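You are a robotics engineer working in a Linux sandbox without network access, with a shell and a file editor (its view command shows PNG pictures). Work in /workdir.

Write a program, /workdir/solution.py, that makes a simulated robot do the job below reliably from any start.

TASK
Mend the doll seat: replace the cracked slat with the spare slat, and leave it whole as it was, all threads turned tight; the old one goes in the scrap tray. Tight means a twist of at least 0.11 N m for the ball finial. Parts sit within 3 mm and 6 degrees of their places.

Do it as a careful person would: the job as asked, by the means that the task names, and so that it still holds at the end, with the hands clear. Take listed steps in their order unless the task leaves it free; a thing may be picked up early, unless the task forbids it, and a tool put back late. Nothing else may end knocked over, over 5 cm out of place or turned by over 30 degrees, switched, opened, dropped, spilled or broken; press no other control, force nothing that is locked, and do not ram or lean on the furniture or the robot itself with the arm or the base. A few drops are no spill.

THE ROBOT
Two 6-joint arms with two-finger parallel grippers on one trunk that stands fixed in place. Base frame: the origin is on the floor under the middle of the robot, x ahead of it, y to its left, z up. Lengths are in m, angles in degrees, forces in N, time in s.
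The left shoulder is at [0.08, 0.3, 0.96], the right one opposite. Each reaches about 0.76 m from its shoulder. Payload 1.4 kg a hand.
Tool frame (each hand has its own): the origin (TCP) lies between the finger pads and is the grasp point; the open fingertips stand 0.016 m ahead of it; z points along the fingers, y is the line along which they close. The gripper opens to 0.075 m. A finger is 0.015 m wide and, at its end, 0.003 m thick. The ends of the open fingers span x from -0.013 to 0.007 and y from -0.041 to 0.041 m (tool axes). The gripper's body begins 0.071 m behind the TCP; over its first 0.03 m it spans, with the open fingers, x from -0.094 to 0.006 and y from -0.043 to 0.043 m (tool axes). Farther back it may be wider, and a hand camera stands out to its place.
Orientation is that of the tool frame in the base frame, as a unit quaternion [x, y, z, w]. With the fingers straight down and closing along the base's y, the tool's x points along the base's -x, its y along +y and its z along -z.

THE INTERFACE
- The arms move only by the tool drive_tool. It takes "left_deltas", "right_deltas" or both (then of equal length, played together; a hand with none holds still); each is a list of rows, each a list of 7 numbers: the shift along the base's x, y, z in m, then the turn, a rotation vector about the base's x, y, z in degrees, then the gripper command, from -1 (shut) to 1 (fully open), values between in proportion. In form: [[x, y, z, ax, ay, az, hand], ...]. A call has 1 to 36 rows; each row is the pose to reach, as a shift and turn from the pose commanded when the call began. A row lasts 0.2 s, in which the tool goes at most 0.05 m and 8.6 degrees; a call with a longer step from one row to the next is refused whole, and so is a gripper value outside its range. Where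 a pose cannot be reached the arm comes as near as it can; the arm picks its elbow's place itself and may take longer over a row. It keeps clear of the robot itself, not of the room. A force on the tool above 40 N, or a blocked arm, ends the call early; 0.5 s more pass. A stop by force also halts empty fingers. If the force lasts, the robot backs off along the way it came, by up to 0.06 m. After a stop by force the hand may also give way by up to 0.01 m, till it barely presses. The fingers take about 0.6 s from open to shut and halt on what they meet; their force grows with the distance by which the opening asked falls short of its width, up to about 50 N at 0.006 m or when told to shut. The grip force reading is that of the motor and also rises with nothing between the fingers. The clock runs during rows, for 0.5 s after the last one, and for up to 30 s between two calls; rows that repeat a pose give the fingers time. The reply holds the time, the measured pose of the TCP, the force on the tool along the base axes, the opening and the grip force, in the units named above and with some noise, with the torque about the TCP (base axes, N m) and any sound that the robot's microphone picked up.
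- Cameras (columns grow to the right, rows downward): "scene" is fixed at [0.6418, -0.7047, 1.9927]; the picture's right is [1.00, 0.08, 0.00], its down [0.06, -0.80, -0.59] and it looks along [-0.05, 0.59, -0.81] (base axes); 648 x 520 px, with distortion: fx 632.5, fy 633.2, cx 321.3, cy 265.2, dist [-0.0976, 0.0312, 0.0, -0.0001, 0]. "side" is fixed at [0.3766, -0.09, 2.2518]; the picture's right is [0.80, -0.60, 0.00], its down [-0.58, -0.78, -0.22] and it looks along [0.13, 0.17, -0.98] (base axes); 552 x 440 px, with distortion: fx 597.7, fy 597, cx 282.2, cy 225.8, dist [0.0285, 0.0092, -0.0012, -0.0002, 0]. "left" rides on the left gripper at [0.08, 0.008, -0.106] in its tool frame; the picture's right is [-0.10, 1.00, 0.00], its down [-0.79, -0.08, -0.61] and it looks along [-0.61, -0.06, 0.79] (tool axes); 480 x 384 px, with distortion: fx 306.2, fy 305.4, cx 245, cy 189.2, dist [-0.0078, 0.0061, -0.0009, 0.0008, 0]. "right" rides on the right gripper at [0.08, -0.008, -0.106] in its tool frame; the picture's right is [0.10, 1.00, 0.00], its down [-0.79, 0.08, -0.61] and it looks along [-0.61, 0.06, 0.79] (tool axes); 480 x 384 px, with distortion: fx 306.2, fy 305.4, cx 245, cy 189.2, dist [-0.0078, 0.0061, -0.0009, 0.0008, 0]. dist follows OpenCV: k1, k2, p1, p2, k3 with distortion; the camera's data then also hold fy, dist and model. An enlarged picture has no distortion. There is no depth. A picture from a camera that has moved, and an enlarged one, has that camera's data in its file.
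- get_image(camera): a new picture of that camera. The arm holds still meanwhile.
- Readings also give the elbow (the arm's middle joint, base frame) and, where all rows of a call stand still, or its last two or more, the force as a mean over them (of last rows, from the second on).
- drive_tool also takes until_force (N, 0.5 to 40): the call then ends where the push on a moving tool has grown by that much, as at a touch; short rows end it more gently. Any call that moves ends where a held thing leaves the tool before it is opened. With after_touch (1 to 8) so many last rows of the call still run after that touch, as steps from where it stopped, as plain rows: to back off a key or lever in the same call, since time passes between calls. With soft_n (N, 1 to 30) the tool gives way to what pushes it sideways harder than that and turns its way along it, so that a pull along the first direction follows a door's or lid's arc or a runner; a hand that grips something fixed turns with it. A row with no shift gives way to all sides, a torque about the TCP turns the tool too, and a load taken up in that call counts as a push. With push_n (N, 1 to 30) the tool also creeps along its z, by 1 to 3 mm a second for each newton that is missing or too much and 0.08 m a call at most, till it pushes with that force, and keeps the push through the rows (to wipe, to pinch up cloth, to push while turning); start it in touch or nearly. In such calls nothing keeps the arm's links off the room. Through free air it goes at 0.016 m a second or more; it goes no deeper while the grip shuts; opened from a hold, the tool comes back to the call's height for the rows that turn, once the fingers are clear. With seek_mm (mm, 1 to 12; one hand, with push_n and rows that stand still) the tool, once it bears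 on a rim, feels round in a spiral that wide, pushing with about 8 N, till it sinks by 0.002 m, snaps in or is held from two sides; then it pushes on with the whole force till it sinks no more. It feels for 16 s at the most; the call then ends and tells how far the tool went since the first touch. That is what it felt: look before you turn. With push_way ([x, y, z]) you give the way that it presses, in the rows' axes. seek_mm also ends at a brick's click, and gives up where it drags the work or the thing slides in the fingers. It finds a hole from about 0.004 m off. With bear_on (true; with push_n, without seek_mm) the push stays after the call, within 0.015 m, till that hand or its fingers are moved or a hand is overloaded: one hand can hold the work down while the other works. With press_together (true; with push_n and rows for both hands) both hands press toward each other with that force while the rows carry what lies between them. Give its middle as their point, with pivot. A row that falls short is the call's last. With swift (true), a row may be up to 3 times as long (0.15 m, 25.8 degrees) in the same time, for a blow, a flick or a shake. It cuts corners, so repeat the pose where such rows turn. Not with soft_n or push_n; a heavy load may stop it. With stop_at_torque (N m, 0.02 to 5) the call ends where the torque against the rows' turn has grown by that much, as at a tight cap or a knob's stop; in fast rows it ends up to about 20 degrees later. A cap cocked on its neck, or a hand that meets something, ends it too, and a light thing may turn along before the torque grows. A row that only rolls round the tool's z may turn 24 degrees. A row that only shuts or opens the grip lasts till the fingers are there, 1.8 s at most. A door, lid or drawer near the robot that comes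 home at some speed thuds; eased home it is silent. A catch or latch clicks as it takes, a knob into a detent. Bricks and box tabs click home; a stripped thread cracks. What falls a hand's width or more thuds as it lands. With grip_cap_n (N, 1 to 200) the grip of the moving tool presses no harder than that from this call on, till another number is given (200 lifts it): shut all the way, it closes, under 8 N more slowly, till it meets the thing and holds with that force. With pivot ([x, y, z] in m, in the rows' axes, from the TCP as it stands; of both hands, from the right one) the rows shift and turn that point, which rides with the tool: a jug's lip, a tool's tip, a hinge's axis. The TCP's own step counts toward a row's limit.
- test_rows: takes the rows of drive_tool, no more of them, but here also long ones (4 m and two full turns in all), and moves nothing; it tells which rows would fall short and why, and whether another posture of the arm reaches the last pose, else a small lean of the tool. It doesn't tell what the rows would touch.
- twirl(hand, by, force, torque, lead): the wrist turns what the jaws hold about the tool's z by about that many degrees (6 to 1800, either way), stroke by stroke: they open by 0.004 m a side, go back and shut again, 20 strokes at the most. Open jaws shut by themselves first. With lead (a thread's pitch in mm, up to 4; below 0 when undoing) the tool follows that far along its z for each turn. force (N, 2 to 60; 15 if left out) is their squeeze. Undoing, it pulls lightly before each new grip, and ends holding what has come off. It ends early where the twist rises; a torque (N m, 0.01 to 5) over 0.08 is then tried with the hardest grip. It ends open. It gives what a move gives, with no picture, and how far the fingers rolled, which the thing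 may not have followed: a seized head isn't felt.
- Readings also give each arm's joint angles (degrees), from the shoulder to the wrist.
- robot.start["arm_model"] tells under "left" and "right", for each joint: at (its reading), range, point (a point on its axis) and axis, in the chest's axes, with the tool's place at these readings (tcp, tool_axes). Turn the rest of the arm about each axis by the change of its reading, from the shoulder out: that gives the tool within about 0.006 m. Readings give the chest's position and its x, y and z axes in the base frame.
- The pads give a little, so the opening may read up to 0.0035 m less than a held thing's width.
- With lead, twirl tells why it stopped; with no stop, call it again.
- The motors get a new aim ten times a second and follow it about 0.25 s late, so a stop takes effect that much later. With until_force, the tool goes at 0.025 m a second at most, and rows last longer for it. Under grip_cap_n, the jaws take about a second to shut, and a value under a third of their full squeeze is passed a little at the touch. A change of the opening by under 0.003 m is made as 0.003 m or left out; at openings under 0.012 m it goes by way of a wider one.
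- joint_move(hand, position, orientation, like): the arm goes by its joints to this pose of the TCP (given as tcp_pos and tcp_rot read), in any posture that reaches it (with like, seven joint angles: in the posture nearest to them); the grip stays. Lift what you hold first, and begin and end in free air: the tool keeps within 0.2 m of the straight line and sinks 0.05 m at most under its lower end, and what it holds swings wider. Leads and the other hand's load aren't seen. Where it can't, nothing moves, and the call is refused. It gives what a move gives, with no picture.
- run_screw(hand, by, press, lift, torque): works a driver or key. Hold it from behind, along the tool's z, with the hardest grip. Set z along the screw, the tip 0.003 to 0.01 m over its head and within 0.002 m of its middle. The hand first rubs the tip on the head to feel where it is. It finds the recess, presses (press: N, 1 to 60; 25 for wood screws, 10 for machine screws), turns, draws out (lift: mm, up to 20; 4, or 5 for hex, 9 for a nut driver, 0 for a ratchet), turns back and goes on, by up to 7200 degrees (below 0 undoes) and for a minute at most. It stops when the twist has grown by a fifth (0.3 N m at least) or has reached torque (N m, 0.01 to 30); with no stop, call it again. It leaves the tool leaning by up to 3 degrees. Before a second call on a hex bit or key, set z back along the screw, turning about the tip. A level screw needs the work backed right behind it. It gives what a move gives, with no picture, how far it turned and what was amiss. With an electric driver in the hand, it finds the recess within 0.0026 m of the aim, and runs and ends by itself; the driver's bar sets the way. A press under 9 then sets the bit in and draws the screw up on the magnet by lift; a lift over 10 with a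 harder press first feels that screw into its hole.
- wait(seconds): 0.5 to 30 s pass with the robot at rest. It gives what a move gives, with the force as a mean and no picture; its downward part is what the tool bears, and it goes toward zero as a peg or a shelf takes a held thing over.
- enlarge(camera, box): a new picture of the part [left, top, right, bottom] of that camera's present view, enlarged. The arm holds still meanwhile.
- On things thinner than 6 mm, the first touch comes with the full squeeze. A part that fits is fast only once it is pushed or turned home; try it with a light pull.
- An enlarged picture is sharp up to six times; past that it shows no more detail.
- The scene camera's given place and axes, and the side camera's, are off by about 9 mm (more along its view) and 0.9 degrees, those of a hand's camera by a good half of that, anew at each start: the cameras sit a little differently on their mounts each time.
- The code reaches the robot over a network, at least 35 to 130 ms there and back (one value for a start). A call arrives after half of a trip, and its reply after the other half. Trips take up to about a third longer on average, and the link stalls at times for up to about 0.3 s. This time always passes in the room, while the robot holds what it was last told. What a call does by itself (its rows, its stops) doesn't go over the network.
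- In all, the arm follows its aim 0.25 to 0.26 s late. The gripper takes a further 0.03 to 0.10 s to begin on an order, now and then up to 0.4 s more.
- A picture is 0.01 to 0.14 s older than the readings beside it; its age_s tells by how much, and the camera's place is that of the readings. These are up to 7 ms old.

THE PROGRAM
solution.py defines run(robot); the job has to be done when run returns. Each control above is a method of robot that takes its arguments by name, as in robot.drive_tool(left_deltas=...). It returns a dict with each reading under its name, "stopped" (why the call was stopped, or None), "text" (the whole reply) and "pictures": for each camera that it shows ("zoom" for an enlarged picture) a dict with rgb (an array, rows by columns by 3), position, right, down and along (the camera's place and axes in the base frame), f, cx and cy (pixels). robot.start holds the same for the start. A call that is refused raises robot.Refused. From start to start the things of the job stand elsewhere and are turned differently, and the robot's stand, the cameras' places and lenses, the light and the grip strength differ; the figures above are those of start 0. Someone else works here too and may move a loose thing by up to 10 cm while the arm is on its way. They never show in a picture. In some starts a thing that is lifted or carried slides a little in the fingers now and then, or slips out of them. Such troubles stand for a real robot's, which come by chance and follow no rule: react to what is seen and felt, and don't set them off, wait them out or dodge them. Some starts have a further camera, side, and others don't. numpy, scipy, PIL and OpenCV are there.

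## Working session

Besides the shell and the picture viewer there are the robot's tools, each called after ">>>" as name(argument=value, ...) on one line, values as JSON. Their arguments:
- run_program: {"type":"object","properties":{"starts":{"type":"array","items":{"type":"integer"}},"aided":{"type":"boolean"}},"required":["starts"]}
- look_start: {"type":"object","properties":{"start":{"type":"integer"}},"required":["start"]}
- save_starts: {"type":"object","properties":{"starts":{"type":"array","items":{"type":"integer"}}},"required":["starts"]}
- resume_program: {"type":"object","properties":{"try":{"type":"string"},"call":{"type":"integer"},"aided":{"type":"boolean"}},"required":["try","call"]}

Start 0 reads:
time_s: 0.0
left_tcp_pos: [0.3077, 0.2996, 0.8816]
left_tcp_rot: [0.007, 1.0, -0.003, 0.008]
left_force: [-0.2, -0.4, 0.9]
left_moment: [-0.02, -0.01, 0.0]
left_opening: 0.0751
left_grasp_force: 0.1
left_joint angles: [0.0, 7.8, 0.0, 119.1, 52.2, 89.7, -0.8]
left_elbow: [0.116, 0.2999, 1.2219]
right_tcp_pos: [0.3987, -0.2961, 0.8836]
right_tcp_rot: [-0.008, 1.0, 0.011, 0.008]
right_force: [0.8, 0.2, -0.6]
right_moment: [0.02, 0.01, 0.01]
right_opening: 0.0751
right_grasp_force: 0.1
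right_joint angles: [0.2, 26.4, 0.0, 93.9, 58.8, 88.8, -0.7]
right_elbow: [0.1981, -0.2998, 1.196]
chest position: [0.0001, -0.0, 0.9601]
chest axes: [[1.0, 0.0, 0.0], [0.0, 1.0, 0.0], [0.0, 0.0, 1.0]]
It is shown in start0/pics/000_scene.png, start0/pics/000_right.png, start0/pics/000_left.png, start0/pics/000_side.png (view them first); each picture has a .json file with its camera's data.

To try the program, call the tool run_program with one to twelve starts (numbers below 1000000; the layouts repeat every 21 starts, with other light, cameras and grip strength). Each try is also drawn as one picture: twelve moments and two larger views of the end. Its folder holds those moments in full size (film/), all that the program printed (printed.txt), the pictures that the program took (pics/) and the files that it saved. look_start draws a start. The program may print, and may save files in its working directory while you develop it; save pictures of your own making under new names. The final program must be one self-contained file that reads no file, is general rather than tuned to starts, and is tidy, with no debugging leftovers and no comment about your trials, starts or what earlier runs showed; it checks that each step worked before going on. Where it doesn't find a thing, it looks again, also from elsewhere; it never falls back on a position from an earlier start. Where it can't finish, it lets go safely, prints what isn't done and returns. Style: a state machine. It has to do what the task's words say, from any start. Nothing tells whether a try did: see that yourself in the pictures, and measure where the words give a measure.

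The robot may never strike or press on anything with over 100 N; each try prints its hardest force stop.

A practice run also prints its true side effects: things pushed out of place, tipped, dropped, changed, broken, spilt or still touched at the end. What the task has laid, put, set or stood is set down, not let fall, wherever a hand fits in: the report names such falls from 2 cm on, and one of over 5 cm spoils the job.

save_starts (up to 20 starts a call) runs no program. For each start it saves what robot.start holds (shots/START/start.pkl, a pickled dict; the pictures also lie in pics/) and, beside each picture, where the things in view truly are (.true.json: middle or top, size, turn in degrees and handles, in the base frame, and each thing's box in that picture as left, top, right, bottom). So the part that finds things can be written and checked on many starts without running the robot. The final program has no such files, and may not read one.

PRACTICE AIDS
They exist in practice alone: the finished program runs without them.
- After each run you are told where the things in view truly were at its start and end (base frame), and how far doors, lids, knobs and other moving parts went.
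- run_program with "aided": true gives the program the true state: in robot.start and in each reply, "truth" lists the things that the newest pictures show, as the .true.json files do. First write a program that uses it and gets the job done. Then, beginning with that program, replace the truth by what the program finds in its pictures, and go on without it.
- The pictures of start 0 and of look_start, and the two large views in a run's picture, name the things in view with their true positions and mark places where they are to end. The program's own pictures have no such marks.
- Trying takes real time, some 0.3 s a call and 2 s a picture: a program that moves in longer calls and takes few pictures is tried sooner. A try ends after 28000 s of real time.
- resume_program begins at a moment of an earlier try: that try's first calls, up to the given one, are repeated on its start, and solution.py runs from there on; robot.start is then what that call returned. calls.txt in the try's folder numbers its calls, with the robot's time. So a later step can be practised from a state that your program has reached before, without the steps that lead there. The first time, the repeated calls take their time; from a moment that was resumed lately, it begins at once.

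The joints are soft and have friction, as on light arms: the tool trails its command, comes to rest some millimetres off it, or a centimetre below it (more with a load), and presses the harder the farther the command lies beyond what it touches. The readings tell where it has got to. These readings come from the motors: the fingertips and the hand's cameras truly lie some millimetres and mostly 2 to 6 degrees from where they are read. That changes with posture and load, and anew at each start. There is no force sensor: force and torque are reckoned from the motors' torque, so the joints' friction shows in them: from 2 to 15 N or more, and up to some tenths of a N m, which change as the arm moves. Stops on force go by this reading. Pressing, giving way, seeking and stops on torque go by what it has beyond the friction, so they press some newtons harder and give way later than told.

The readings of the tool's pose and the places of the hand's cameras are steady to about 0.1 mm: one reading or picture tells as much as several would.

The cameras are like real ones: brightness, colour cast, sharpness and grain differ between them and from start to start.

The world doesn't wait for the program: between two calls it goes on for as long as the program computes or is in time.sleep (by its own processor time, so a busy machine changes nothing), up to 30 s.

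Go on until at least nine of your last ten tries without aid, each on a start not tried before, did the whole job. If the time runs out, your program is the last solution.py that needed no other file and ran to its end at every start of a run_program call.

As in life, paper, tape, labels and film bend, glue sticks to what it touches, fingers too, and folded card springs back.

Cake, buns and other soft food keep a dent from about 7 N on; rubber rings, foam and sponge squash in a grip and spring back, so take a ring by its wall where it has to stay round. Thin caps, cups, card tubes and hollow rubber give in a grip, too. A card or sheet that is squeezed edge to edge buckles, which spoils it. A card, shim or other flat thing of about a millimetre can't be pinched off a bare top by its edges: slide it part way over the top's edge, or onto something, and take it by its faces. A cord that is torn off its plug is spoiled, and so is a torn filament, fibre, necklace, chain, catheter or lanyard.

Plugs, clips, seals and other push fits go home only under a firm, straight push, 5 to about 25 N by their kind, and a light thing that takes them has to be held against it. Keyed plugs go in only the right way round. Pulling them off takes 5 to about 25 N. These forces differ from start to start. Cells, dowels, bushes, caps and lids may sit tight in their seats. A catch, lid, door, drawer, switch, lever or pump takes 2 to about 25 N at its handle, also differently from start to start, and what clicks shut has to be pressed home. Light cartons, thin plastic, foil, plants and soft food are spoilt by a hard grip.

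```bash
cd /workdir; ls -laR . | head -60; cat start0/pics/*.json; nproc; python3 -V
```

```text
.:
total 16
drwxr-xr-x  4 agent agent 4096 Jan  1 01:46 .
drwxr-xr-x 22 root  root  4096 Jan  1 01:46 ..
drwxr-xr-x  2 agent agent 4096 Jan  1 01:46 pics
drwxr-xr-x  3 agent agent 4096 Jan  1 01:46 start0

./pics:
total 8
drwxr-xr-x 2 agent agent 4096 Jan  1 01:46 .
drwxr-xr-x 4 agent agent 4096 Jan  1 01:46 ..

./start0:
total 12
drwxr-xr-x 3 agent agent 4096 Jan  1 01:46 .
drwxr-xr-x 4 agent agent 4096 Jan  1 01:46 ..
drwxr-xr-x 2 agent agent 4096 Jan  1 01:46 pics

./start0/pics:
total 1336
drwxr-xr-x 2 agent agent   4096 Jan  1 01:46 .
drwxr-xr-x 3 agent agent   4096 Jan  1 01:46 ..
-rw-r--r-- 1 agent agent    278 Jan  1  1970 000_left.json
-rw-r--r-- 1 agent agent 276760 Jan  1  1970 000_left.png
-rw-r--r-- 1 agent agent    278 Jan  1  1970 000_right.json
-rw-r--r-- 1 agent agent 243608 Jan  1  1970 000_right.png
-rw-r--r-- 1 agent agent    272 Jan  1  1970 000_scene.json
-rw-r--r-- 1 agent agent 469658 Jan  1  1970 000_scene.png
-rw-r--r-- 1 agent agent    275 Jan  1  1970 000_side.json
-rw-r--r-- 1 agent agent 347709 Jan  1  1970 000_side.png
{"position": [0.2279, 0.3082, 0.9854], "right": [0.1107, 0.9938, -0.0054], "down": [0.7765, -0.0831, 0.6245], "along": [0.6203, -0.0734, -0.781], "f": 306.2, "cx": 245.0, "cy": 189.2, "fy": 305.4, "dist": [-0.0078, 0.0061, -0.0009, 0.0008, 0], "model": "radial", "age_s": 0.028}{"position": [0.3176, -0.3075, 0.9884], "right": [-0.1133, 0.9934, 0.0179], "down": [0.7769, 0.0773, 0.6248], "along": [0.6194, 0.0848, -0.7805], "f": 306.2, "cx": 245.0, "cy": 189.2, "fy": 305.4, "dist": [-0.0078, 0.0061, -0.0009, 0.0008, 0], "model": "radial", "age_s": 0.048}{"position": [0.6418, -0.7047, 1.9927], "right": [0.997, 0.0777, 0.0], "down": [0.0626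, -0.8034, -0.5922], "along": [-0.046, 0.5904, -0.8058], "f": 632.5, "cx": 321.3, "cy": 265.2, "fy": 633.2, "dist": [-0.0976, 0.0312, 0.0, -0.0001, 0], "model": "radial", "age_s": 0.118}{"position": [0.3766, -0.09, 2.2518], "right": [0.802, -0.5973, 0.0], "down": [-0.5833, -0.7831, -0.2156], "along": [0.1288, 0.1729, -0.9765], "f": 597.7, "cx": 282.2, "cy": 225.8, "fy": 597.0, "dist": [0.0285, 0.0092, -0.0012, -0.0002, 0], "model": "radial", "age_s": 0.066}2
Python 3.13.15
```

View /workdir/start0/pics/000_scene.png

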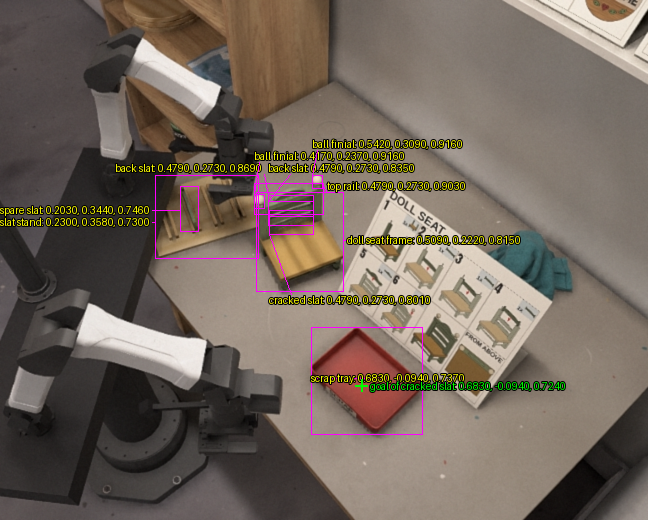

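View /workdir/start0/pics/000_right.png

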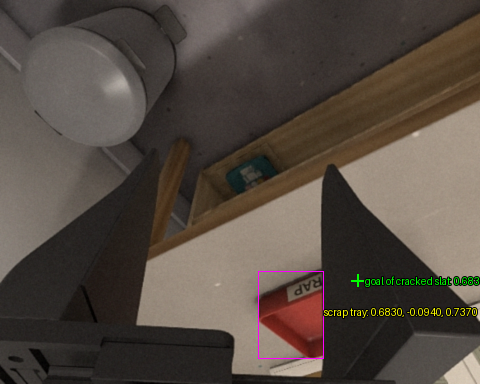

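View /workdir/start0/pics/000_left.png

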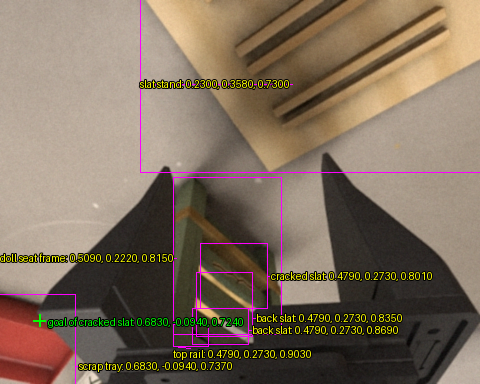

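View /workdir/start0/pics/000_side.png

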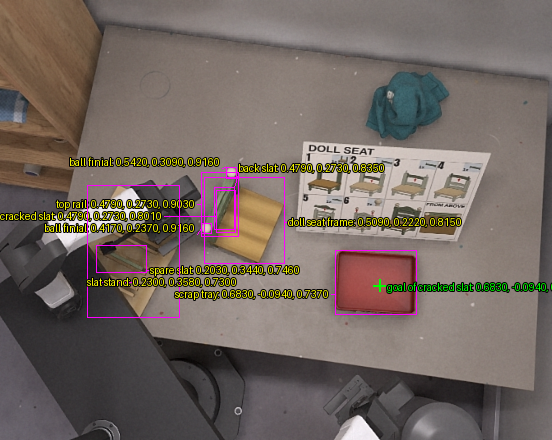

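>>> save_starts(starts=[0,1,2,3,4,5,6,7,8,9,10,11,12,13,14,15,16,17,18,19])

```text
shots/0: start.pkl, pics/000_scene.true.json, pics/000_right.true.json, pics/000_left.true.json, pics/000_side.true.json
shots/1: start.pkl, pics/000_scene.true.json, pics/000_right.true.json, pics/000_left.true.json, pics/000_side.true.json
shots/2: start.pkl, pics/000_scene.true.json, pics/000_right.true.json, pics/000_left.true.json, pics/000_side.true.json
shots/3: start.pkl, pics/000_scene.true.json, pics/000_right.true.json, pics/000_left.true.json, pics/000_side.true.json
shots/4: start.pkl, pics/000_scene.true.json, pics/000_right.true.json, pics/000_left.true.json, pics/000_side.true.json
shots/5: start.pkl, pics/000_scene.true.json, pics/000_right.true.json, pics/000_left.true.json, pics/000_side.true.json
shots/6: start.pkl, pics/000_scene.true.json, pics/000_right.true.json, pics/000_left.true.json, pics/000_side.true.json
shots/7: start.pkl, pics/000_scene.true.json, pics/000_right.true.json, pics/000_left.true.json, pics/000_side.true.json
shots/8: start.pkl, pics/000_scene.true.json, pics/000_right.true.json, pics/000_left.true.json, pics/000_side.true.json
shots/9: start.pkl, pics/000_scene.true.json, pics/000_right.true.json, pics/000_left.true.json, pics/000_side.true.json
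shots/10: start.pkl, pics/000_scene.true.json, pics/000_right.true.json, pics/000_left.true.json, pics/000_side.true.json
shots/11: start.pkl, pics/000_scene.true.json, pics/000_right.true.json, pics/000_left.true.json, pics/000_side.true.json
shots/12: start.pkl, pics/000_scene.true.json, pics/000_right.true.json, pics/000_left.true.json, pics/000_side.true.json
shots/13: start.pkl, pics/000_scene.true.json, pics/000_right.true.json, pics/000_left.true.json, pics/000_side.true.json
shots/14: start.pkl, pics/000_scene.true.json, pics/000_right.true.json, pics/000_left.true.json, pics/000_side.true.json
shots/15: start.pkl, pics/000_scene.true.json, pics/000_right.true.json, pics/000_left.true.json, pics/000_side.true.json
shots/16: start.pkl, pics/000_scene.true.json, pics/000_right.true.json, pics/000_left.true.json, pics/000_side.true.json
shots/17: start.pkl, pics/000_scene.true.json, pics/000_right.true.json, pics/000_left.true.json, pics/000_side.true.json
shots/18: start.pkl, pics/000_scene.true.json, pics/000_right.true.json, pics/000_left.true.json, pics/000_side.true.json
shots/19: start.pkl, pics/000_scene.true.json, pics/000_right.true.json, pics/000_left.true.json, pics/000_side.true.json
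```

>>> save_starts(starts=[20,21,22,23,24,25,26,27,28,29,30,31,32,33,34,35,36,37,38,39])

```text
shots/20: start.pkl, pics/000_scene.true.json, pics/000_right.true.json, pics/000_left.true.json, pics/000_side.true.json
shots/21: start.pkl, pics/000_scene.true.json, pics/000_right.true.json, pics/000_left.true.json, pics/000_side.true.json
shots/22: start.pkl, pics/000_scene.true.json, pics/000_right.true.json, pics/000_left.true.json, pics/000_side.true.json
shots/23: start.pkl, pics/000_scene.true.json, pics/000_right.true.json, pics/000_left.true.json, pics/000_side.true.json
shots/24: start.pkl, pics/000_scene.true.json, pics/000_right.true.json, pics/000_left.true.json, pics/000_side.true.json
shots/25: start.pkl, pics/000_scene.true.json, pics/000_right.true.json, pics/000_left.true.json, pics/000_side.true.json
shots/26: start.pkl, pics/000_scene.true.json, pics/000_right.true.json, pics/000_left.true.json, pics/000_side.true.json
shots/27: start.pkl, pics/000_scene.true.json, pics/000_right.true.json, pics/000_left.true.json, pics/000_side.true.json
shots/28: start.pkl, pics/000_scene.true.json, pics/000_right.true.json, pics/000_left.true.json, pics/000_side.true.json
shots/29: start.pkl, pics/000_scene.true.json, pics/000_right.true.json, pics/000_left.true.json, pics/000_side.true.json
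shots/30: start.pkl, pics/000_scene.true.json, pics/000_right.true.json, pics/000_left.true.json, pics/000_side.true.json
shots/31: start.pkl, pics/000_scene.true.json, pics/000_right.true.json, pics/000_left.true.json, pics/000_side.true.json
shots/32: start.pkl, pics/000_scene.true.json, pics/000_right.true.json, pics/000_left.true.json, pics/000_side.true.json
shots/33: start.pkl, pics/000_scene.true.json, pics/000_right.true.json, pics/000_left.true.json, pics/000_side.true.json
shots/34: start.pkl, pics/000_scene.true.json, pics/000_right.true.json, pics/000_left.true.json, pics/000_side.true.json
shots/35: start.pkl, pics/000_scene.true.json, pics/000_right.true.json, pics/000_left.true.json, pics/000_side.true.json
shots/36: start.pkl, pics/000_scene.true.json, pics/000_right.true.json, pics/000_left.true.json, pics/000_side.true.json
shots/37: start.pkl, pics/000_scene.true.json, pics/000_right.true.json, pics/000_left.true.json, pics/000_side.true.json
shots/38: start.pkl, pics/000_scene.true.json, pics/000_right.true.json, pics/000_left.true.json, pics/000_side.true.json
shots/39: start.pkl, pics/000_scene.true.json, pics/000_right.true.json, pics/000_left.true.json, pics/000_side.true.json
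```

```bash
cd /workdir; cat shots/0/pics/000_scene.true.json; echo; python3 -c "
import pickle
d=pickle.load(open('shots/0/start.pkl','rb'))
for k,v in d.items():
    if k=='pictures':
        for c,p in v.items(): print(c,{a:(b if a!='rgb' else b.shape) for a,b in p.items()})
    else: print(k,':',v)
"; free -g; pip list 2>/dev/null
```

```text
{"time_s": 0.0, "things": [{"name": "doll seat frame", "centre": [0.509, 0.222, 0.815], "size": [0.164, 0.144, 0.189], "yaw": 30.0, "tilt": 0, "foot_top_z": [0.72, 0.909], "box": [256, 192, 343, 291]}, {"name": "spare slat", "centre": [0.203, 0.344, 0.746], "size": [0.131, 0.008, 0.034], "yaw": -63.0, "tilt": 0, "foot_top_z": [0.729, 0.763], "box": [180, 186, 198, 231]}, {"name": "back slat", "centre": [0.479, 0.273, 0.835], "size": [0.131, 0.008, 0.034], "yaw": 30.0, "tilt": 0, "foot_top_z": [0.818, 0.852], "box": [268, 201, 313, 225]}, {"name": "back slat", "centre": [0.479, 0.273, 0.869], "size": [0.131, 0.008, 0.034], "yaw": 30.0, "tilt": 0, "foot_top_z": [0.852, 0.886], "box": [268, 195, 313, 216]}, {"name": "top rail", "centre": [0.479, 0.273, 0.903], "size": [0.168, 0.022, 0.032], "yaw": 30.0, "tilt": 0, "foot_top_z": [0.886, 0.919], "box": [254, 183, 323, 214]}, {"name": "ball finial", "centre": [0.417, 0.237, 0.916], "size": [0.024, 0.023, 0.031], "yaw": 30.0, "tilt": 0, "foot_top_z": [0.9, 0.931], "box": [254, 194, 264, 208]}, {"name": "ball finial", "centre": [0.542, 0.309, 0.916], "size": [0.024, 0.023, 0.031], "yaw": 30.0, "tilt": 0, "foot_top_z": [0.9, 0.931], "box": [312, 175, 322, 188]}, {"name": "cracked slat", "centre": [0.479, 0.273, 0.801], "size": [0.131, 0.008, 0.034], "yaw": 30.0, "tilt": 0, "foot_top_z": [0.784, 0.818], "box": [269, 210, 313, 234]}, {"name": "scrap", "top": [0.683, -0.094, 0.724], "size":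 [0.194, 0.144], "yaw": -41.0}, {"name": "slat stand", "centre": [0.23, 0.358, 0.73], "size": [0.22, 0.28, 0.021], "yaw": -63.0, "tilt": 0, "foot_top_z": [0.72, 0.741], "box": [155, 175, 258, 258]}, {"name": "scrap tray", "centre": [0.683, -0.094, 0.737], "size": [0.2, 0.15, 0.035], "yaw": -41.0, "tilt": 0, "foot_top_z": [0.72, 0.755], "box": [311, 327, 422, 434]}]}
stopped : None
text : time_s: 0.0
left_tcp_pos: [0.3077, 0.2996, 0.8816]
left_tcp_rot: [0.007, 1.0, -0.003, 0.008]
left_force: [-0.2, -0.4, 0.9]
left_moment: [-0.02, -0.01, 0.0]
left_opening: 0.0751
left_grasp_force: 0.1
left_joint angles: [0.0, 7.8, 0.0, 119.1, 52.2, 89.7, -0.8]
left_elbow: [0.116, 0.2999, 1.2219]
right_tcp_pos: [0.3987, -0.2961, 0.8836]
right_tcp_rot: [-0.008, 1.0, 0.011, 0.008]
right_force: [0.8, 0.2, -0.6]
right_moment: [0.02, 0.01, 0.01]
right_opening: 0.0751
right_grasp_force: 0.1
right_joint angles: [0.2, 26.4, 0.0, 93.9, 58.8, 88.8, -0.7]
right_elbow: [0.1981, -0.2998, 1.196]
chest position: [0.0001, -0.0, 0.9601]
chest axes: [[1.0, 0.0, 0.0], [0.0, 1.0, 0.0], [0.0, 0.0, 1.0]]
time_s : 0.0
left_tcp_pos : [0.3077, 0.2996, 0.8816]
left_tcp_rot : [0.007, 1.0, -0.003, 0.008]
left_force : [-0.2, -0.4, 0.9]
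left_moment : [-0.02, -0.01, 0.0]
left_opening : 0.0751
left_grasp_force : 0.1
left_joint angles : [0.0, 7.8, 0.0, 119.1, 52.2, 89.7, -0.8]
left_elbow : [0.116, 0.2999, 1.2219]
right_tcp_pos : [0.3987, -0.2961, 0.8836]
right_tcp_rot : [-0.008, 1.0, 0.011, 0.008]
right_force : [0.8, 0.2, -0.6]
right_moment : [0.02, 0.01, 0.01]
right_opening : 0.0751
right_grasp_force : 0.1
right_joint angles : [0.2, 26.4, 0.0, 93.9, 58.8, 88.8, -0.7]
right_elbow : [0.1981, -0.2998, 1.196]
chest position : [0.0001, -0.0, 0.9601]
chest axes : [[1.0, 0.0, 0.0], [0.0, 1.0, 0.0], [0.0, 0.0, 1.0]]
scene {'position': array([ 0.6418, -0.7047,  1.9927]), 'right': array([0.997 , 0.0777, 0.    ]), 'down': array([ 0.0626, -0.8034, -0.5922]), 'along': array([-0.046 ,  0.5904, -0.8058]), 'f': 632.5, 'cx': 321.3, 'cy': 265.2, 'fy': 633.2, 'dist': array([-0.0976,  0.0312,  0.    , -0.0001,  0.    ]), 'model': 'radial', 'age_s': 0.118, 'rgb': (520, 648, 3)}
right {'position': array([ 0.3176, -0.3075,  0.9884]), 'right': array([-0.1133,  0.9934,  0.0179]), 'down': array([0.7769, 0.0773, 0.6248]), 'along': array([ 0.6194,  0.0848, -0.7805]), 'f': 306.2, 'cx': 245.0, 'cy': 189.2, 'fy': 305.4, 'dist': array([-0.0078,  0.0061, -0.0009,  0.0008,  0.    ]), 'model': 'radial', 'age_s': 0.048, 'rgb': (384, 480, 3)}
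left {'position': array([0.2279, 0.3082, 0.9854]), 'right': array([ 0.1107,  0.9938, -0.0054]), 'down': array([ 0.7765, -0.0831,  0.6245]), 'along': array([ 0.6203, -0.0734, -0.781 ]), 'f': 306.2, 'cx': 245.0, 'cy': 189.2, 'fy': 305.4, 'dist': array([-0.0078,  0.0061, -0.0009,  0.0008,  0.    ]), 'model': 'radial', 'age_s': 0.028, 'rgb': (384, 480, 3)}
side {'position': array([ 0.3766, -0.09  ,  2.2518]), 'right': array([ 0.802 , -0.5973,  0.    ]), 'down': array([-0.5833, -0.7831, -0.2156]), 'along': array([ 0.1288,  0.1729, -0.9765]), 'f': 597.7, 'cx': 282.2, 'cy': 225.8, 'fy': 597.0, 'dist': array([ 0.0285,  0.0092, -0.0012, -0.0002,  0.    ]), 'model': 'radial', 'age_s': 0.066, 'rgb': (440, 552, 3)}
arm_model : {'left': {'at': [-0.04, 7.79, 0.01, 119.11, 52.18, 89.65, -0.82], 'range': [[-148.0, 173.0], [-88.0, 118.0], [0.0, 0.0], [2.0, 175.0], [-88.0, 88.0], [2.0, 178.0], [-118.0, 118.0]], 'point': [[0.06, 0.3, -0.0409], [0.08, 0.3, 0.0], [0.08, 0.3, 0.0], [0.1158, 0.3, 0.2616], [0.3477, 0.3002, 0.1624], [0.3884, 0.3002, 0.0891], [0.3495, 0.3, 0.0532]], 'axis': [[0.0, 0.0, -1.0], [-0.0007, 1.0, 0.0], [0.0, 0.0, 0.0], [-0.0007, 1.0, 0.0], [-0.0007, 1.0, 0.0], [0.9999, 0.0007, 0.0161], [-0.0161, 0.0061, 0.9999]], 'slides': [False, False, False, False, False, False, False], 'tcp': [0.3076, 0.2998, -0.0785], 'tool_axes': [[-0.9998, 0.0137, -0.0162], [0.0137, 0.9999, -0.0058], [0.0161, -0.0061, -0.9999]]}, 'right': {'at': [0.17, 26.44, 0.0, 93.92, 58.78, 88.8, -0.7], 'range': [[-148.0, 173.0], [-88.0, 118.0], [0.0, 0.0], [2.0, 175.0], [-88.0, 88.0], [2.0, 178.0], [-118.0, 118.0]], 'point': [[0.06, -0.3, -0.0409], [0.08, -0.2999, 0.0], [0.08, -0.2999, 0.0], [0.1975, -0.2996, 0.2364], [0.4393, -0.2988, 0.1643], [0.4799, -0.2987, 0.0909], [0.4409, -0.2981, 0.055]], 'axis': [[0.0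, 0.0, 1.0], [-0.003, 1.0, 0.0], [0.0, 0.0, 0.0], [-0.003, 1.0, 0.0], [-0.003, 1.0, 0.0], [-0.9999, -0.003, -0.0149], [0.0148, 0.021, -0.9997]], 'slides': [False, False, False, False, False, False, False], 'tcp': [0.3989, -0.296, -0.0766], 'tool_axes': [[-0.9998, -0.0153, -0.0152], [-0.0156, 0.9997, 0.0208], [0.0148, 0.021, -0.9997]]}}
               total        used        free      shared  buff/cache   available
Mem:               3           0           3           0           0           3
Swap:              0           0           0
```

```bash
cd /workdir; python3 -c "
import cv2,scipy,numpy,PIL
print(cv2.__version__,scipy.__version__,numpy.__version__,PIL.__version__)
"; python3 -c "import matplotlib" ; python3 -c "import sklearn"; python3 -c "import torch"; which gcc g++ cc clang; python3 - <<'E'
import json,pickle,numpy as np
for s in range(40):
    th={}
    import glob
    T=json.load(open(f'shots/{s}/pics/000_scene.true.json'))['things']
    d=pickle.load(open(f'shots/{s}/start.pkl','rb'))
    o=f'{s:2d} '
    for t in T:
        n=t['name']
        if n in('doll seat frame','spare slat','cracked slat','slat stand','scrap tray','top rail'):
            o+=f"| {n[:7]} {t['centre']} {t['yaw']} "
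    print(o)
    print('    ',[ (t['name'][:5],t['size']) for t in T if t['name'] in('doll seat frame','spare slat','slat stand','top rail','ball finial')], sum(t['name']=='back slat' for t in T), list(d['pictures']), d['pictures']['scene']['position'])
E
```

```text
4.12.0 1.16.1 2.3.5 12.3.0
 0 | doll se [0.509, 0.222, 0.815] 30.0 | spare s [0.203, 0.344, 0.746] -63.0 | top rai [0.479, 0.273, 0.903] 30.0 | cracked [0.479, 0.273, 0.801] 30.0 | slat st [0.23, 0.358, 0.73] -63.0 | scrap t [0.683, -0.094, 0.737] -41.0 
     [('doll ', [0.164, 0.144, 0.189]), ('spare', [0.131, 0.008, 0.034]), ('top r', [0.168, 0.022, 0.032]), ('ball ', [0.024, 0.023, 0.031]), ('ball ', [0.024, 0.023, 0.031]), ('slat ', [0.22, 0.28, 0.021])] 2 ['scene', 'right', 'left', 'side'] [ 0.6418 -0.7047  1.9927]
 1 | doll se [0.433, 0.063, 0.815] -55.0 | spare s [0.231, 0.272, 0.746] -38.0 | top rai [0.481, 0.097, 0.903] -55.0 | cracked [0.481, 0.097, 0.801] -55.0 | slat st [0.249, 0.296, 0.73] -38.0 | scrap t [0.652, -0.16, 0.737] -47.0 
     [('doll ', [0.164, 0.144, 0.189]), ('spare', [0.131, 0.008, 0.034]), ('top r', [0.168, 0.022, 0.032]), ('ball ', [0.024, 0.023, 0.031]), ('ball ', [0.024, 0.023, 0.031]), ('slat ', [0.22, 0.28, 0.021])] 2 ['scene', 'right', 'left', 'side'] [ 0.6934 -0.6368  1.7108]
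 2 | doll se [0.501, 0.189, 0.815] -7.0 | spare s [0.256, 0.422, 0.746] -53.0 | top rai [0.508, 0.248, 0.903] -7.0 | cracked [0.508, 0.248, 0.801] -7.0 | slat st [0.28, 0.44, 0.73] -53.0 | scrap t [0.688, -0.031, 0.737] -38.0 
     [('doll ', [0.164, 0.144, 0.189]), ('spare', [0.131, 0.008, 0.034]), ('top r', [0.168, 0.022, 0.032]), ('ball ', [0.024, 0.023, 0.031]), ('ball ', [0.024, 0.023, 0.031]), ('slat ', [0.22, 0.28, 0.021])] 2 ['scene', 'right', 'left', 'side'] [ 0.7182 -0.5693  1.6797]
 3 | doll se [0.446, 0.089, 0.815] -19.0 | spare s [0.291, 0.289, 0.746] -40.0 | top rai [0.465, 0.145, 0.903] -19.0 | cracked [0.465, 0.145, 0.801] -19.0 | slat st [0.311, 0.312, 0.73] -40.0 | scrap t [0.737, -0.176, 0.737] -66.0 
     [('doll ', [0.164, 0.144, 0.189]), ('spare', [0.131, 0.008, 0.034]), ('top r', [0.168, 0.022, 0.032]), ('ball ', [0.024, 0.023, 0.031]), ('ball ', [0.024, 0.023, 0.031]), ('slat ', [0.22, 0.28, 0.021])] 2 ['scene', 'right', 'left', 'side'] [ 0.6073 -0.663   1.6961]
 4 | doll se [0.444, 0.078, 0.815] 2.0 | spare s [0.199, 0.287, 0.746] -37.0 | top rai [0.442, 0.137, 0.903] 2.0 | cracked [0.442, 0.137, 0.801] 2.0 | slat st [0.216, 0.311, 0.73] -37.0 | scrap t [0.636, -0.122, 0.737] -56.0 
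     [('doll ', [0.164, 0.144, 0.189]), ('spare', [0.131, 0.008, 0.034]), ('top r', [0.168, 0.022, 0.032]), ('ball ', [0.024, 0.023, 0.031]), ('ball ', [0.024, 0.023, 0.031]), ('slat ', [0.22, 0.28, 0.021])] 2 ['scene', 'right', 'left', 'side'] [ 0.4895 -0.8773  1.9611]
 5 | doll se [0.385, 0.087, 0.815] -16.0 | spare s [0.209, 0.315, 0.746] -54.0 | top rai [0.401, 0.144, 0.903] -16.0 | cracked [0.401, 0.144, 0.801] -16.0 | slat st [0.233, 0.332, 0.73] -54.0 | scrap t [0.601, -0.091, 0.737] -34.0 
     [('doll ', [0.164, 0.144, 0.189]), ('spare', [0.131, 0.008, 0.034]), ('top r', [0.168, 0.022, 0.032]), ('ball ', [0.024, 0.023, 0.031]), ('ball ', [0.024, 0.023, 0.031]), ('slat ', [0.22, 0.28, 0.021])] 2 ['scene', 'right', 'left', 'side'] [ 0.5655 -0.7339  1.4995]
 6 | doll se [0.484, 0.177, 0.815] 4.0 | spare s [0.235, 0.44, 0.746] -61.0 | top rai [0.48, 0.236, 0.903] 4.0 | cracked [0.48, 0.236, 0.801] 4.0 | slat st [0.262, 0.455, 0.73] -61.0 | scrap t [0.676, -0.037, 0.737] -77.0 
     [('doll ', [0.164, 0.144, 0.189]), ('spare', [0.131, 0.008, 0.034]), ('top r', [0.168, 0.022, 0.032]), ('ball ', [0.024, 0.023, 0.031]), ('ball ', [0.024, 0.023, 0.031]), ('slat ', [0.22, 0.28, 0.021])] 2 ['scene', 'right', 'left', 'side'] [ 0.4598 -0.7231  1.9896]
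 7 | doll se [0.445, 0.078, 0.815] -17.0 | spare s [0.194, 0.344, 0.746] -53.0 | top rai [0.463, 0.134, 0.903] -17.0 | cracked [0.463, 0.134, 0.801] -17.0 | slat st [0.218, 0.362, 0.73] -53.0 | scrap t [0.646, -0.096, 0.737] -84.0 
     [('doll ', [0.164, 0.144, 0.189]), ('spare', [0.131, 0.008, 0.034]), ('top r', [0.168, 0.022, 0.032]), ('ball ', [0.024, 0.023, 0.031]), ('ball ', [0.024, 0.023, 0.031]), ('slat ', [0.22, 0.28, 0.021])] 2 ['scene', 'right', 'left', 'side'] [ 0.3651 -0.52    1.7407]
 8 | doll se [0.371, 0.044, 0.815] -8.0 | spare s [0.217, 0.318, 0.746] -47.0 | top rai [0.379, 0.103, 0.903] -8.0 | cracked [0.379, 0.103, 0.801] -8.0 | slat st [0.239, 0.339, 0.73] -47.0 | scrap t [0.601, -0.12, 0.737] -50.0 
     [('doll ', [0.164, 0.144, 0.189]), ('spare', [0.131, 0.008, 0.034]), ('top r', [0.168, 0.022, 0.032]), ('ball ', [0.024, 0.023, 0.031]), ('ball ', [0.024, 0.023, 0.031]), ('slat ', [0.22, 0.28, 0.021])] 2 ['scene', 'right', 'left', 'side'] [ 0.4274 -0.8613  1.9092]
 9 | doll se [0.404, 0.051, 0.815] -10.0 | spare s [0.196, 0.278, 0.746] -32.0 | top rai [0.414, 0.109, 0.903] -10.0 | cracked [0.414, 0.109, 0.801] -10.0 | slat st [0.212, 0.304, 0.73] -32.0 | scrap t [0.622, -0.154, 0.737] -61.0 
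     [('doll ', [0.164, 0.144, 0.189]), ('spare', [0.131, 0.008, 0.034]), ('top r', [0.168, 0.022, 0.032]), ('ball ', [0.024, 0.023, 0.031]), ('ball ', [0.024, 0.023, 0.031]), ('slat ', [0.22, 0.28, 0.021])] 2 ['scene', 'right', 'left', 'side'] [ 0.5148 -0.6236  1.693 ]
10 | doll se [0.393, 0.081, 0.815] -80.0 | spare s [0.201, 0.386, 0.746] -48.0 | top rai [0.451, 0.091, 0.903] -80.0 | cracked [0.451, 0.091, 0.801] -80.0 | slat st [0.224, 0.406, 0.73] -48.0 | scrap t [0.671, -0.062, 0.737] -37.0 
     [('doll ', [0.164, 0.144, 0.189]), ('spare', [0.131, 0.008, 0.034]), ('top r', [0.168, 0.022, 0.032]), ('ball ', [0.024, 0.023, 0.031]), ('ball ', [0.024, 0.023, 0.031]), ('slat ', [0.22, 0.28, 0.021])] 2 ['scene', 'right', 'left', 'side'] [-0.3488  0.1118  1.6036]
11 | doll se [0.436, 0.141, 0.815] -60.0 | spare s [0.209, 0.38, 0.746] -54.0 | top rai [0.487, 0.171, 0.903] -60.0 | cracked [0.487, 0.171, 0.801] -60.0 | slat st [0.233, 0.398, 0.73] -54.0 | scrap t [0.664, -0.035, 0.737] -7.0 
     [('doll ', [0.164, 0.144, 0.189]), ('spare', [0.131, 0.008, 0.034]), ('top r', [0.168, 0.022, 0.032]), ('ball ', [0.024, 0.023, 0.031]), ('ball ', [0.024, 0.023, 0.031]), ('slat ', [0.22, 0.28, 0.021])] 2 ['scene', 'right', 'left', 'side'] [-0.6615  0.4504  1.6328]
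12 | doll se [0.456, 0.121, 0.815] -70.0 | spare s [0.311, 0.411, 0.746] -58.0 | top rai [0.512, 0.141, 0.903] -70.0 | cracked [0.512, 0.141, 0.801] -70.0 | slat st [0.336, 0.427, 0.73] -58.0 
     [('doll ', [0.164, 0.144, 0.189]), ('spare', [0.131, 0.008, 0.034]), ('top r', [0.168, 0.022, 0.032]), ('ball ', [0.024, 0.023, 0.031]), ('ball ', [0.024, 0.023, 0.031]), ('slat ', [0.22, 0.28, 0.021])] 2 ['scene', 'right', 'left', 'side'] [1.2265 0.0605 1.6381]
13 | doll se [0.411, 0.13, 0.815] -63.0 | spare s [0.21, 0.308, 0.746] -60.0 | top rai [0.464, 0.157, 0.903] -63.0 | cracked [0.464, 0.157, 0.801] -63.0 | slat st [0.236, 0.323, 0.73] -60.0 | scrap t [0.632, -0.151, 0.737] -40.0 
     [('doll ', [0.164, 0.144, 0.189]), ('spare', [0.131, 0.008, 0.034]), ('top r', [0.168, 0.022, 0.032]), ('ball ', [0.024, 0.023, 0.031]), ('ball ', [0.024, 0.023, 0.031]), ('slat ', [0.22, 0.28, 0.021])] 2 ['scene', 'right', 'left', 'side'] [-0.2201  0.1684  1.6391]
14 | doll se [0.436, 0.119, 0.815] -87.0 | spare s [0.27, 0.366, 0.746] -61.0 | top rai [0.495, 0.122, 0.903] -87.0 | cracked [0.495, 0.122, 0.801] -87.0 | slat st [0.296, 0.381, 0.73] -61.0 | scrap t [0.691, -0.104, 0.737] -23.0 
     [('doll ', [0.164, 0.144, 0.189]), ('spare', [0.131, 0.008, 0.034]), ('top r', [0.168, 0.022, 0.032]), ('ball ', [0.024, 0.023, 0.031]), ('ball ', [0.024, 0.023, 0.031]), ('slat ', [0.22, 0.28, 0.021])] 2 ['scene', 'right', 'left', 'side'] [-0.6573  0.3416  1.6394]
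15 | doll se [0.485, 0.122, 0.815] -7.0 | spare s [0.275, 0.286, 0.746] -52.0 | top rai [0.493, 0.18, 0.903] -7.0 | cracked [0.493, 0.18, 0.801] -7.0 | slat st [0.298, 0.304, 0.73] -52.0 | scrap t [0.76, -0.163, 0.737] -45.0 
     [('doll ', [0.164, 0.144, 0.189]), ('spare', [0.131, 0.008, 0.034]), ('top r', [0.168, 0.022, 0.032]), ('ball ', [0.024, 0.023, 0.031]), ('ball ', [0.024, 0.023, 0.031]), ('slat ', [0.22, 0.28, 0.021])] 2 ['scene', 'right', 'left', 'side'] [ 0.8549 -0.617   1.6612]
16 | doll se [0.429, 0.099, 0.815] -64.0 | spare s [0.22, 0.299, 0.746] -38.0 | top rai [0.482, 0.125, 0.903] -64.0 | cracked [0.482, 0.125, 0.801] -64.0 | slat st [0.238, 0.322, 0.73] -38.0 | scrap t [0.709, -0.148, 0.737] -77.0 
     [('doll ', [0.164, 0.144, 0.189]), ('spare', [0.131, 0.008, 0.034]), ('top r', [0.168, 0.022, 0.032]), ('ball ', [0.024, 0.023, 0.031]), ('ball ', [0.024, 0.023, 0.031]), ('slat ', [0.22, 0.28, 0.021])] 2 ['scene', 'right', 'left', 'side'] [ 0.624  -0.583   1.7362]
17 | doll se [0.468, 0.306, 0.815] -86.0 | spare s [0.21, 0.453, 0.746] -46.0 | top rai [0.527, 0.311, 0.903] -86.0 | cracked [0.527, 0.311, 0.801] -86.0 | slat st [0.231, 0.474, 0.73] -46.0 | scrap t [0.654, 0.015, 0.737] -67.0 
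     [('doll ', [0.164, 0.144, 0.189]), ('spare', [0.131, 0.008, 0.034]), ('top r', [0.168, 0.022, 0.032]), ('ball ', [0.024, 0.023, 0.031]), ('ball ', [0.024, 0.023, 0.031]), ('slat ', [0.22, 0.28, 0.021])] 2 ['scene', 'right', 'left', 'side'] [-0.1944  0.3244  1.7805]
18 | doll se [0.388, 0.084, 0.815] 18.0 | spare s [0.2, 0.285, 0.746] -48.0 | top rai [0.37, 0.14, 0.903] 18.0 | cracked [0.37, 0.14, 0.801] 18.0 | slat st [0.222, 0.305, 0.73] -48.0 | scrap t [0.585, -0.113, 0.737] -55.0 
     [('doll ', [0.164, 0.144, 0.189]), ('spare', [0.131, 0.008, 0.034]), ('top r', [0.168, 0.022, 0.032]), ('ball ', [0.024, 0.023, 0.031]), ('ball ', [0.024, 0.023, 0.031]), ('slat ', [0.22, 0.28, 0.021])] 2 ['scene', 'right', 'left', 'side'] [ 0.67   -0.6572  1.5445]
19 | doll se [0.513, 0.309, 0.815] 12.0 | spare s [0.216, 0.444, 0.746] -63.0 | top rai [0.501, 0.367, 0.903] 12.0 | cracked [0.501, 0.367, 0.801] 12.0 | slat st [0.243, 0.457, 0.73] -63.0 | scrap t [0.61, -0.006, 0.737] -46.0 
     [('doll ', [0.164, 0.144, 0.189]), ('spare', [0.131, 0.008, 0.034]), ('top r', [0.168, 0.022, 0.032]), ('ball ', [0.024, 0.023, 0.031]), ('ball ', [0.024, 0.023, 0.031]), ('slat ', [0.22, 0.28, 0.021])] 2 ['scene', 'right', 'left', 'side'] [ 0.4639 -0.5387  1.7477]
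20 | doll se [0.44, 0.114, 0.815] -101.0 | spare s [0.315, 0.363, 0.746] -49.0 | top rai [0.498, 0.102, 0.903] -101.0 | cracked [0.498, 0.102, 0.801] -101.0 | slat st [0.337, 0.383, 0.73] -49.0 | scrap t [0.704, -0.069, 0.737] -26.0 
     [('doll ', [0.164, 0.144, 0.189]), ('spare', [0.131, 0.008, 0.034]), ('top r', [0.168, 0.022, 0.032]), ('ball ', [0.024, 0.023, 0.031]), ('ball ', [0.024, 0.023, 0.031]), ('slat ', [0.22, 0.28, 0.021])] 2 ['scene', 'right', 'left', 'side'] [-0.2246  0.2976  1.5981]
21 | doll se [0.509, 0.222, 0.815] 30.0 | spare s [0.203, 0.344, 0.746] -63.0 | top rai [0.479, 0.273, 0.903] 30.0 | cracked [0.479, 0.273, 0.801] 30.0 | slat st [0.23, 0.358, 0.73] -63.0 | scrap t [0.683, -0.094, 0.737] -41.0 
     [('doll ', [0.164, 0.144, 0.189]), ('spare', [0.131, 0.008, 0.034]), ('top r', [0.168, 0.022, 0.032]), ('ball ', [0.024, 0.023, 0.031]), ('ball ', [0.024, 0.023, 0.031]), ('slat ', [0.22, 0.28, 0.021])] 2 ['scene', 'right', 'left', 'side'] [ 0.6499 -0.6196  1.5897]
22 | doll se [0.433, 0.063, 0.815] -55.0 | spare s [0.231, 0.272, 0.746] -38.0 | top rai [0.481, 0.097, 0.903] -55.0 | cracked [0.481, 0.097, 0.801] -55.0 | slat st [0.249, 0.296, 0.73] -38.0 | scrap t [0.652, -0.16, 0.737] -47.0 
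     [('doll ', [0.164, 0.144, 0.189]), ('spare', [0.131, 0.008, 0.034]), ('top r', [0.168, 0.022, 0.032]), ('ball ', [0.024, 0.023, 0.031]), ('ball ', [0.024, 0.023, 0.031]), ('slat ', [0.22, 0.28, 0.021])] 2 ['scene', 'right', 'left', 'side'] [ 0.6806 -0.7057  1.6575]
23 | doll se [0.501, 0.189, 0.815] -7.0 | spare s [0.256, 0.422, 0.746] -53.0 | top rai [0.508, 0.248, 0.903] -7.0 | cracked [0.508, 0.248, 0.801] -7.0 | slat st [0.28, 0.44, 0.73] -53.0 | scrap t [0.688, -0.031, 0.737] -38.0 
     [('doll ', [0.164, 0.144, 0.189]), ('spare', [0.131, 0.008, 0.034]), ('top r', [0.168, 0.022, 0.032]), ('ball ', [0.024, 0.023, 0.031]), ('ball ', [0.024, 0.023, 0.031]), ('slat ', [0.22, 0.28, 0.021])] 2 ['scene', 'right', 'left', 'side'] [ 0.6261 -0.6269  1.6554]
24 | doll se [0.446, 0.089, 0.815] -19.0 | spare s [0.291, 0.289, 0.746] -40.0 | top rai [0.465, 0.145, 0.903] -19.0 | cracked [0.465, 0.145, 0.801] -19.0 | slat st [0.311, 0.312, 0.73] -40.0 | scrap t [0.737, -0.176, 0.737] -66.0 
     [('doll ', [0.164, 0.144, 0.189]), ('spare', [0.131, 0.008, 0.034]), ('top r', [0.168, 0.022, 0.032]), ('ball ', [0.024, 0.023, 0.031]), ('ball ', [0.024, 0.023, 0.031]), ('slat ', [0.22, 0.28, 0.021])] 2 ['scene', 'right', 'left', 'side'] [ 0.6158 -0.6531  1.7042]
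25 | doll se [0.444, 0.078, 0.815] 2.0 | spare s [0.199, 0.287, 0.746] -37.0 | top rai [0.442, 0.137, 0.903] 2.0 | cracked [0.442, 0.137, 0.801] 2.0 | slat st [0.216, 0.311, 0.73] -37.0 | scrap t [0.636, -0.122, 0.737] -56.0 
     [('doll ', [0.164, 0.144, 0.189]), ('spare', [0.131, 0.008, 0.034]), ('top r', [0.168, 0.022, 0.032]), ('ball ', [0.024, 0.023, 0.031]), ('ball ', [0.024, 0.023, 0.031]), ('slat ', [0.22, 0.28, 0.021])] 2 ['scene', 'right', 'left', 'side'] [ 0.6461 -0.7089  1.6068]
26 | doll se [0.385, 0.087, 0.815] -16.0 | spare s [0.209, 0.315, 0.746] -54.0 | top rai [0.401, 0.144, 0.903] -16.0 | cracked [0.401, 0.144, 0.801] -16.0 | slat st [0.233, 0.332, 0.73] -54.0 | scrap t [0.601, -0.091, 0.737] -34.0 
     [('doll ', [0.164, 0.144, 0.189]), ('spare', [0.131, 0.008, 0.034]), ('top r', [0.168, 0.022, 0.032]), ('ball ', [0.024, 0.023, 0.031]), ('ball ', [0.024, 0.023, 0.031]), ('slat ', [0.22, 0.28, 0.021])] 2 ['scene', 'right', 'left', 'side'] [ 0.5176 -0.647   1.6166]
27 | doll se [0.484, 0.177, 0.815] 4.0 | spare s [0.235, 0.44, 0.746] -61.0 | top rai [0.48, 0.236, 0.903] 4.0 | cracked [0.48, 0.236, 0.801] 4.0 | slat st [0.262, 0.455, 0.73] -61.0 | scrap t [0.676, -0.037, 0.737] -77.0 
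     [('doll ', [0.164, 0.144, 0.189]), ('spare', [0.131, 0.008, 0.034]), ('top r', [0.168, 0.022, 0.032]), ('ball ', [0.024, 0.023, 0.031]), ('ball ', [0.024, 0.023, 0.031]), ('slat ', [0.22, 0.28, 0.021])] 2 ['scene', 'right', 'left', 'side'] [ 0.5544 -0.4422  1.7478]
28 | doll se [0.445, 0.078, 0.815] -17.0 | spare s [0.194, 0.344, 0.746] -53.0 | top rai [0.463, 0.134, 0.903] -17.0 | cracked [0.463, 0.134, 0.801] -17.0 | slat st [0.218, 0.362, 0.73] -53.0 | scrap t [0.646, -0.096, 0.737] -84.0 
     [('doll ', [0.164, 0.144, 0.189]), ('spare', [0.131, 0.008, 0.034]), ('top r', [0.168, 0.022, 0.032]), ('ball ', [0.024, 0.023, 0.031]), ('ball ', [0.024, 0.023, 0.031]), ('slat ', [0.22, 0.28, 0.021])] 2 ['scene', 'right', 'left', 'side'] [ 0.5525 -0.5662  1.6939]
29 | doll se [0.371, 0.044, 0.815] -8.0 | spare s [0.217, 0.318, 0.746] -47.0 | top rai [0.379, 0.103, 0.903] -8.0 | cracked [0.379, 0.103, 0.801] -8.0 | slat st [0.239, 0.339, 0.73] -47.0 | scrap t [0.601, -0.12, 0.737] -50.0 
     [('doll ', [0.164, 0.144, 0.189]), ('spare', [0.131, 0.008, 0.034]), ('top r', [0.168, 0.022, 0.032]), ('ball ', [0.024, 0.023, 0.031]), ('ball ', [0.024, 0.023, 0.031]), ('slat ', [0.22, 0.28, 0.021])] 2 ['scene', 'right', 'left', 'side'] [ 0.4465 -0.856   1.9133]
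30 | doll se [0.404, 0.051, 0.815] -10.0 | spare s [0.196, 0.278, 0.746] -32.0 | top rai [0.414, 0.109, 0.903] -10.0 | cracked [0.414, 0.109, 0.801] -10.0 | slat st [0.212, 0.304, 0.73] -32.0 | scrap t [0.622, -0.154, 0.737] -61.0 
     [('doll ', [0.164, 0.144, 0.189]), ('spare', [0.131, 0.008, 0.034]), ('top r', [0.168, 0.022, 0.032]), ('ball ', [0.024, 0.023, 0.031]), ('ball ', [0.024, 0.023, 0.031]), ('slat ', [0.22, 0.28, 0.021])] 2 ['scene', 'right', 'left', 'side'] [ 0.6064 -0.5534  1.7316]
31 | doll se [0.393, 0.081, 0.815] -80.0 | top rai [0.451, 0.091, 0.903] -80.0 | cracked [0.451, 0.091, 0.801] -80.0 | slat st [0.224, 0.406, 0.73] -48.0 | scrap t [0.671, -0.062, 0.737] -37.0 
     [('doll ', [0.164, 0.144, 0.189]), ('top r', [0.168, 0.022, 0.032]), ('ball ', [0.024, 0.023, 0.031]), ('ball ', [0.024, 0.023, 0.031]), ('slat ', [0.22, 0.28, 0.021])] 2 ['scene', 'right', 'left', 'side'] [-0.3779  0.1449  1.5638]
32 | doll se [0.436, 0.141, 0.815] -60.0 | spare s [0.209, 0.38, 0.746] -54.0 | top rai [0.487, 0.171, 0.903] -60.0 | cracked [0.487, 0.171, 0.801] -60.0 | slat st [0.233, 0.398, 0.73] -54.0 | scrap t [0.664, -0.035, 0.737] -7.0 
     [('doll ', [0.164, 0.144, 0.189]), ('spare', [0.131, 0.008, 0.034]), ('top r', [0.168, 0.022, 0.032]), ('ball ', [0.024, 0.023, 0.031]), ('ball ', [0.024, 0.023, 0.031]), ('slat ', [0.22, 0.28, 0.021])] 2 ['scene', 'right', 'left', 'side'] [ 0.5537 -0.4789  1.7297]
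33 | doll se [0.456, 0.121, 0.815] -70.0 | spare s [0.311, 0.411, 0.746] -58.0 | top rai [0.512, 0.141, 0.903] -70.0 | cracked [0.512, 0.141, 0.801] -70.0 | slat st [0.336, 0.427, 0.73] -58.0 
     [('doll ', [0.164, 0.144, 0.189]), ('spare', [0.131, 0.008, 0.034]), ('top r', [0.168, 0.022, 0.032]), ('ball ', [0.024, 0.023, 0.031]), ('ball ', [0.024, 0.023, 0.031]), ('slat ', [0.22, 0.28, 0.021])] 2 ['scene', 'right', 'left', 'side'] [ 0.613  -0.6044  1.7327]
34 | doll se [0.411, 0.13, 0.815] -63.0 | spare s [0.21, 0.308, 0.746] -60.0 | top rai [0.464, 0.157, 0.903] -63.0 | cracked [0.464, 0.157, 0.801] -63.0 | slat st [0.236, 0.323, 0.73] -60.0 | scrap t [0.632, -0.151, 0.737] -40.0 
     [('doll ', [0.164, 0.144, 0.189]), ('spare', [0.131, 0.008, 0.034]), ('top r', [0.168, 0.022, 0.032]), ('ball ', [0.024, 0.023, 0.031]), ('ball ', [0.024, 0.023, 0.031]), ('slat ', [0.22, 0.28, 0.021])] 2 ['scene', 'right', 'left', 'side'] [-0.3235  0.1306  1.5362]
35 | doll se [0.436, 0.119, 0.815] -87.0 | spare s [0.27, 0.366, 0.746] -61.0 | top rai [0.495, 0.122, 0.903] -87.0 | cracked [0.495, 0.122, 0.801] -87.0 | slat st [0.296, 0.381, 0.73] -61.0 | scrap t [0.691, -0.104, 0.737] -23.0 
     [('doll ', [0.164, 0.144, 0.189]), ('spare', [0.131, 0.008, 0.034]), ('top r', [0.168, 0.022, 0.032]), ('ball ', [0.024, 0.023, 0.031]), ('ball ', [0.024, 0.023, 0.031]), ('slat ', [0.22, 0.28, 0.021])] 2 ['scene', 'right', 'left', 'side'] [ 0.6968 -0.5226  1.7638]
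36 | doll se [0.485, 0.122, 0.815] -7.0 | spare s [0.275, 0.286, 0.746] -52.0 | top rai [0.493, 0.18, 0.903] -7.0 | cracked [0.493, 0.18, 0.801] -7.0 | slat st [0.298, 0.304, 0.73] -52.0 | scrap t [0.76, -0.163, 0.737] -45.0 
     [('doll ', [0.164, 0.144, 0.189]), ('spare', [0.131, 0.008, 0.034]), ('top r', [0.168, 0.022, 0.032]), ('ball ', [0.024, 0.023, 0.031]), ('ball ', [0.024, 0.023, 0.031]), ('slat ', [0.22, 0.28, 0.021])] 2 ['scene', 'right', 'left', 'side'] [ 0.6867 -0.6829  1.669 ]
37 | doll se [0.429, 0.099, 0.815] -64.0 | spare s [0.22, 0.299, 0.746] -38.0 | top rai [0.482, 0.125, 0.903] -64.0 | cracked [0.482, 0.125, 0.801] -64.0 | slat st [0.238, 0.322, 0.73] -38.0 | scrap t [0.709, -0.148, 0.737] -77.0 
     [('doll ', [0.164, 0.144, 0.189]), ('spare', [0.131, 0.008, 0.034]), ('top r', [0.168, 0.022, 0.032]), ('ball ', [0.024, 0.023, 0.031]), ('ball ', [0.024, 0.023, 0.031]), ('slat ', [0.22, 0.28, 0.021])] 2 ['scene', 'right', 'left', 'side'] [ 0.4435 -0.6678  1.6872]
38 | doll se [0.468, 0.306, 0.815] -86.0 | spare s [0.21, 0.453, 0.746] -46.0 | top rai [0.527, 0.311, 0.903] -86.0 | cracked [0.527, 0.311, 0.801] -86.0 | slat st [0.231, 0.474, 0.73] -46.0 | scrap t [0.654, 0.015, 0.737] -67.0 
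     [('doll ', [0.164, 0.144, 0.189]), ('spare', [0.131, 0.008, 0.034]), ('top r', [0.168, 0.022, 0.032]), ('ball ', [0.024, 0.023, 0.031]), ('ball ', [0.024, 0.023, 0.031]), ('slat ', [0.22, 0.28, 0.021])] 2 ['scene', 'right', 'left', 'side'] [-0.4146  0.2867  1.5749]
39 | doll se [0.388, 0.084, 0.815] 18.0 | spare s [0.2, 0.285, 0.746] -48.0 | top rai [0.37, 0.14, 0.903] 18.0 | cracked [0.37, 0.14, 0.801] 18.0 | slat st [0.222, 0.305, 0.73] -48.0 | scrap t [0.585, -0.113, 0.737] -55.0 
     [('doll ', [0.164, 0.144, 0.189]), ('spare', [0.131, 0.008, 0.034]), ('top r', [0.168, 0.022, 0.032]), ('ball ', [0.024, 0.023, 0.031]), ('ball ', [0.024, 0.023, 0.031]), ('slat ', [0.22, 0.28, 0.021])] 2 ['scene', 'right', 'left', 'side'] [ 0.6418 -0.6593  1.5538]Traceback (most recent call last):
  File "<string>", line 1, in <module>
    import matplotlib
ModuleNotFoundError: No module named 'matplotlib'
Traceback (most recent call last):
  File "<string>", line 1, in <module>
    import sklearn
ModuleNotFoundError: No module named 'sklearn'
Traceback (most recent call last):
  File "<string>", line 1, in <module>
    import torch
ModuleNotFoundError: No module named 'torch'
which: no gcc in (/usr/local/sbin:/usr/local/bin:/usr/sbin:/usr/bin:/sbin:/bin)
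which: no g++ in (/usr/local/sbin:/usr/local/bin:/usr/sbin:/usr/bin:/sbin:/bin)
which: no cc in (/usr/local/sbin:/usr/local/bin:/usr/sbin:/usr/bin:/sbin:/bin)
which: no clang in (/usr/local/sbin:/usr/local/bin:/usr/sbin:/usr/bin:/sbin:/bin)
```

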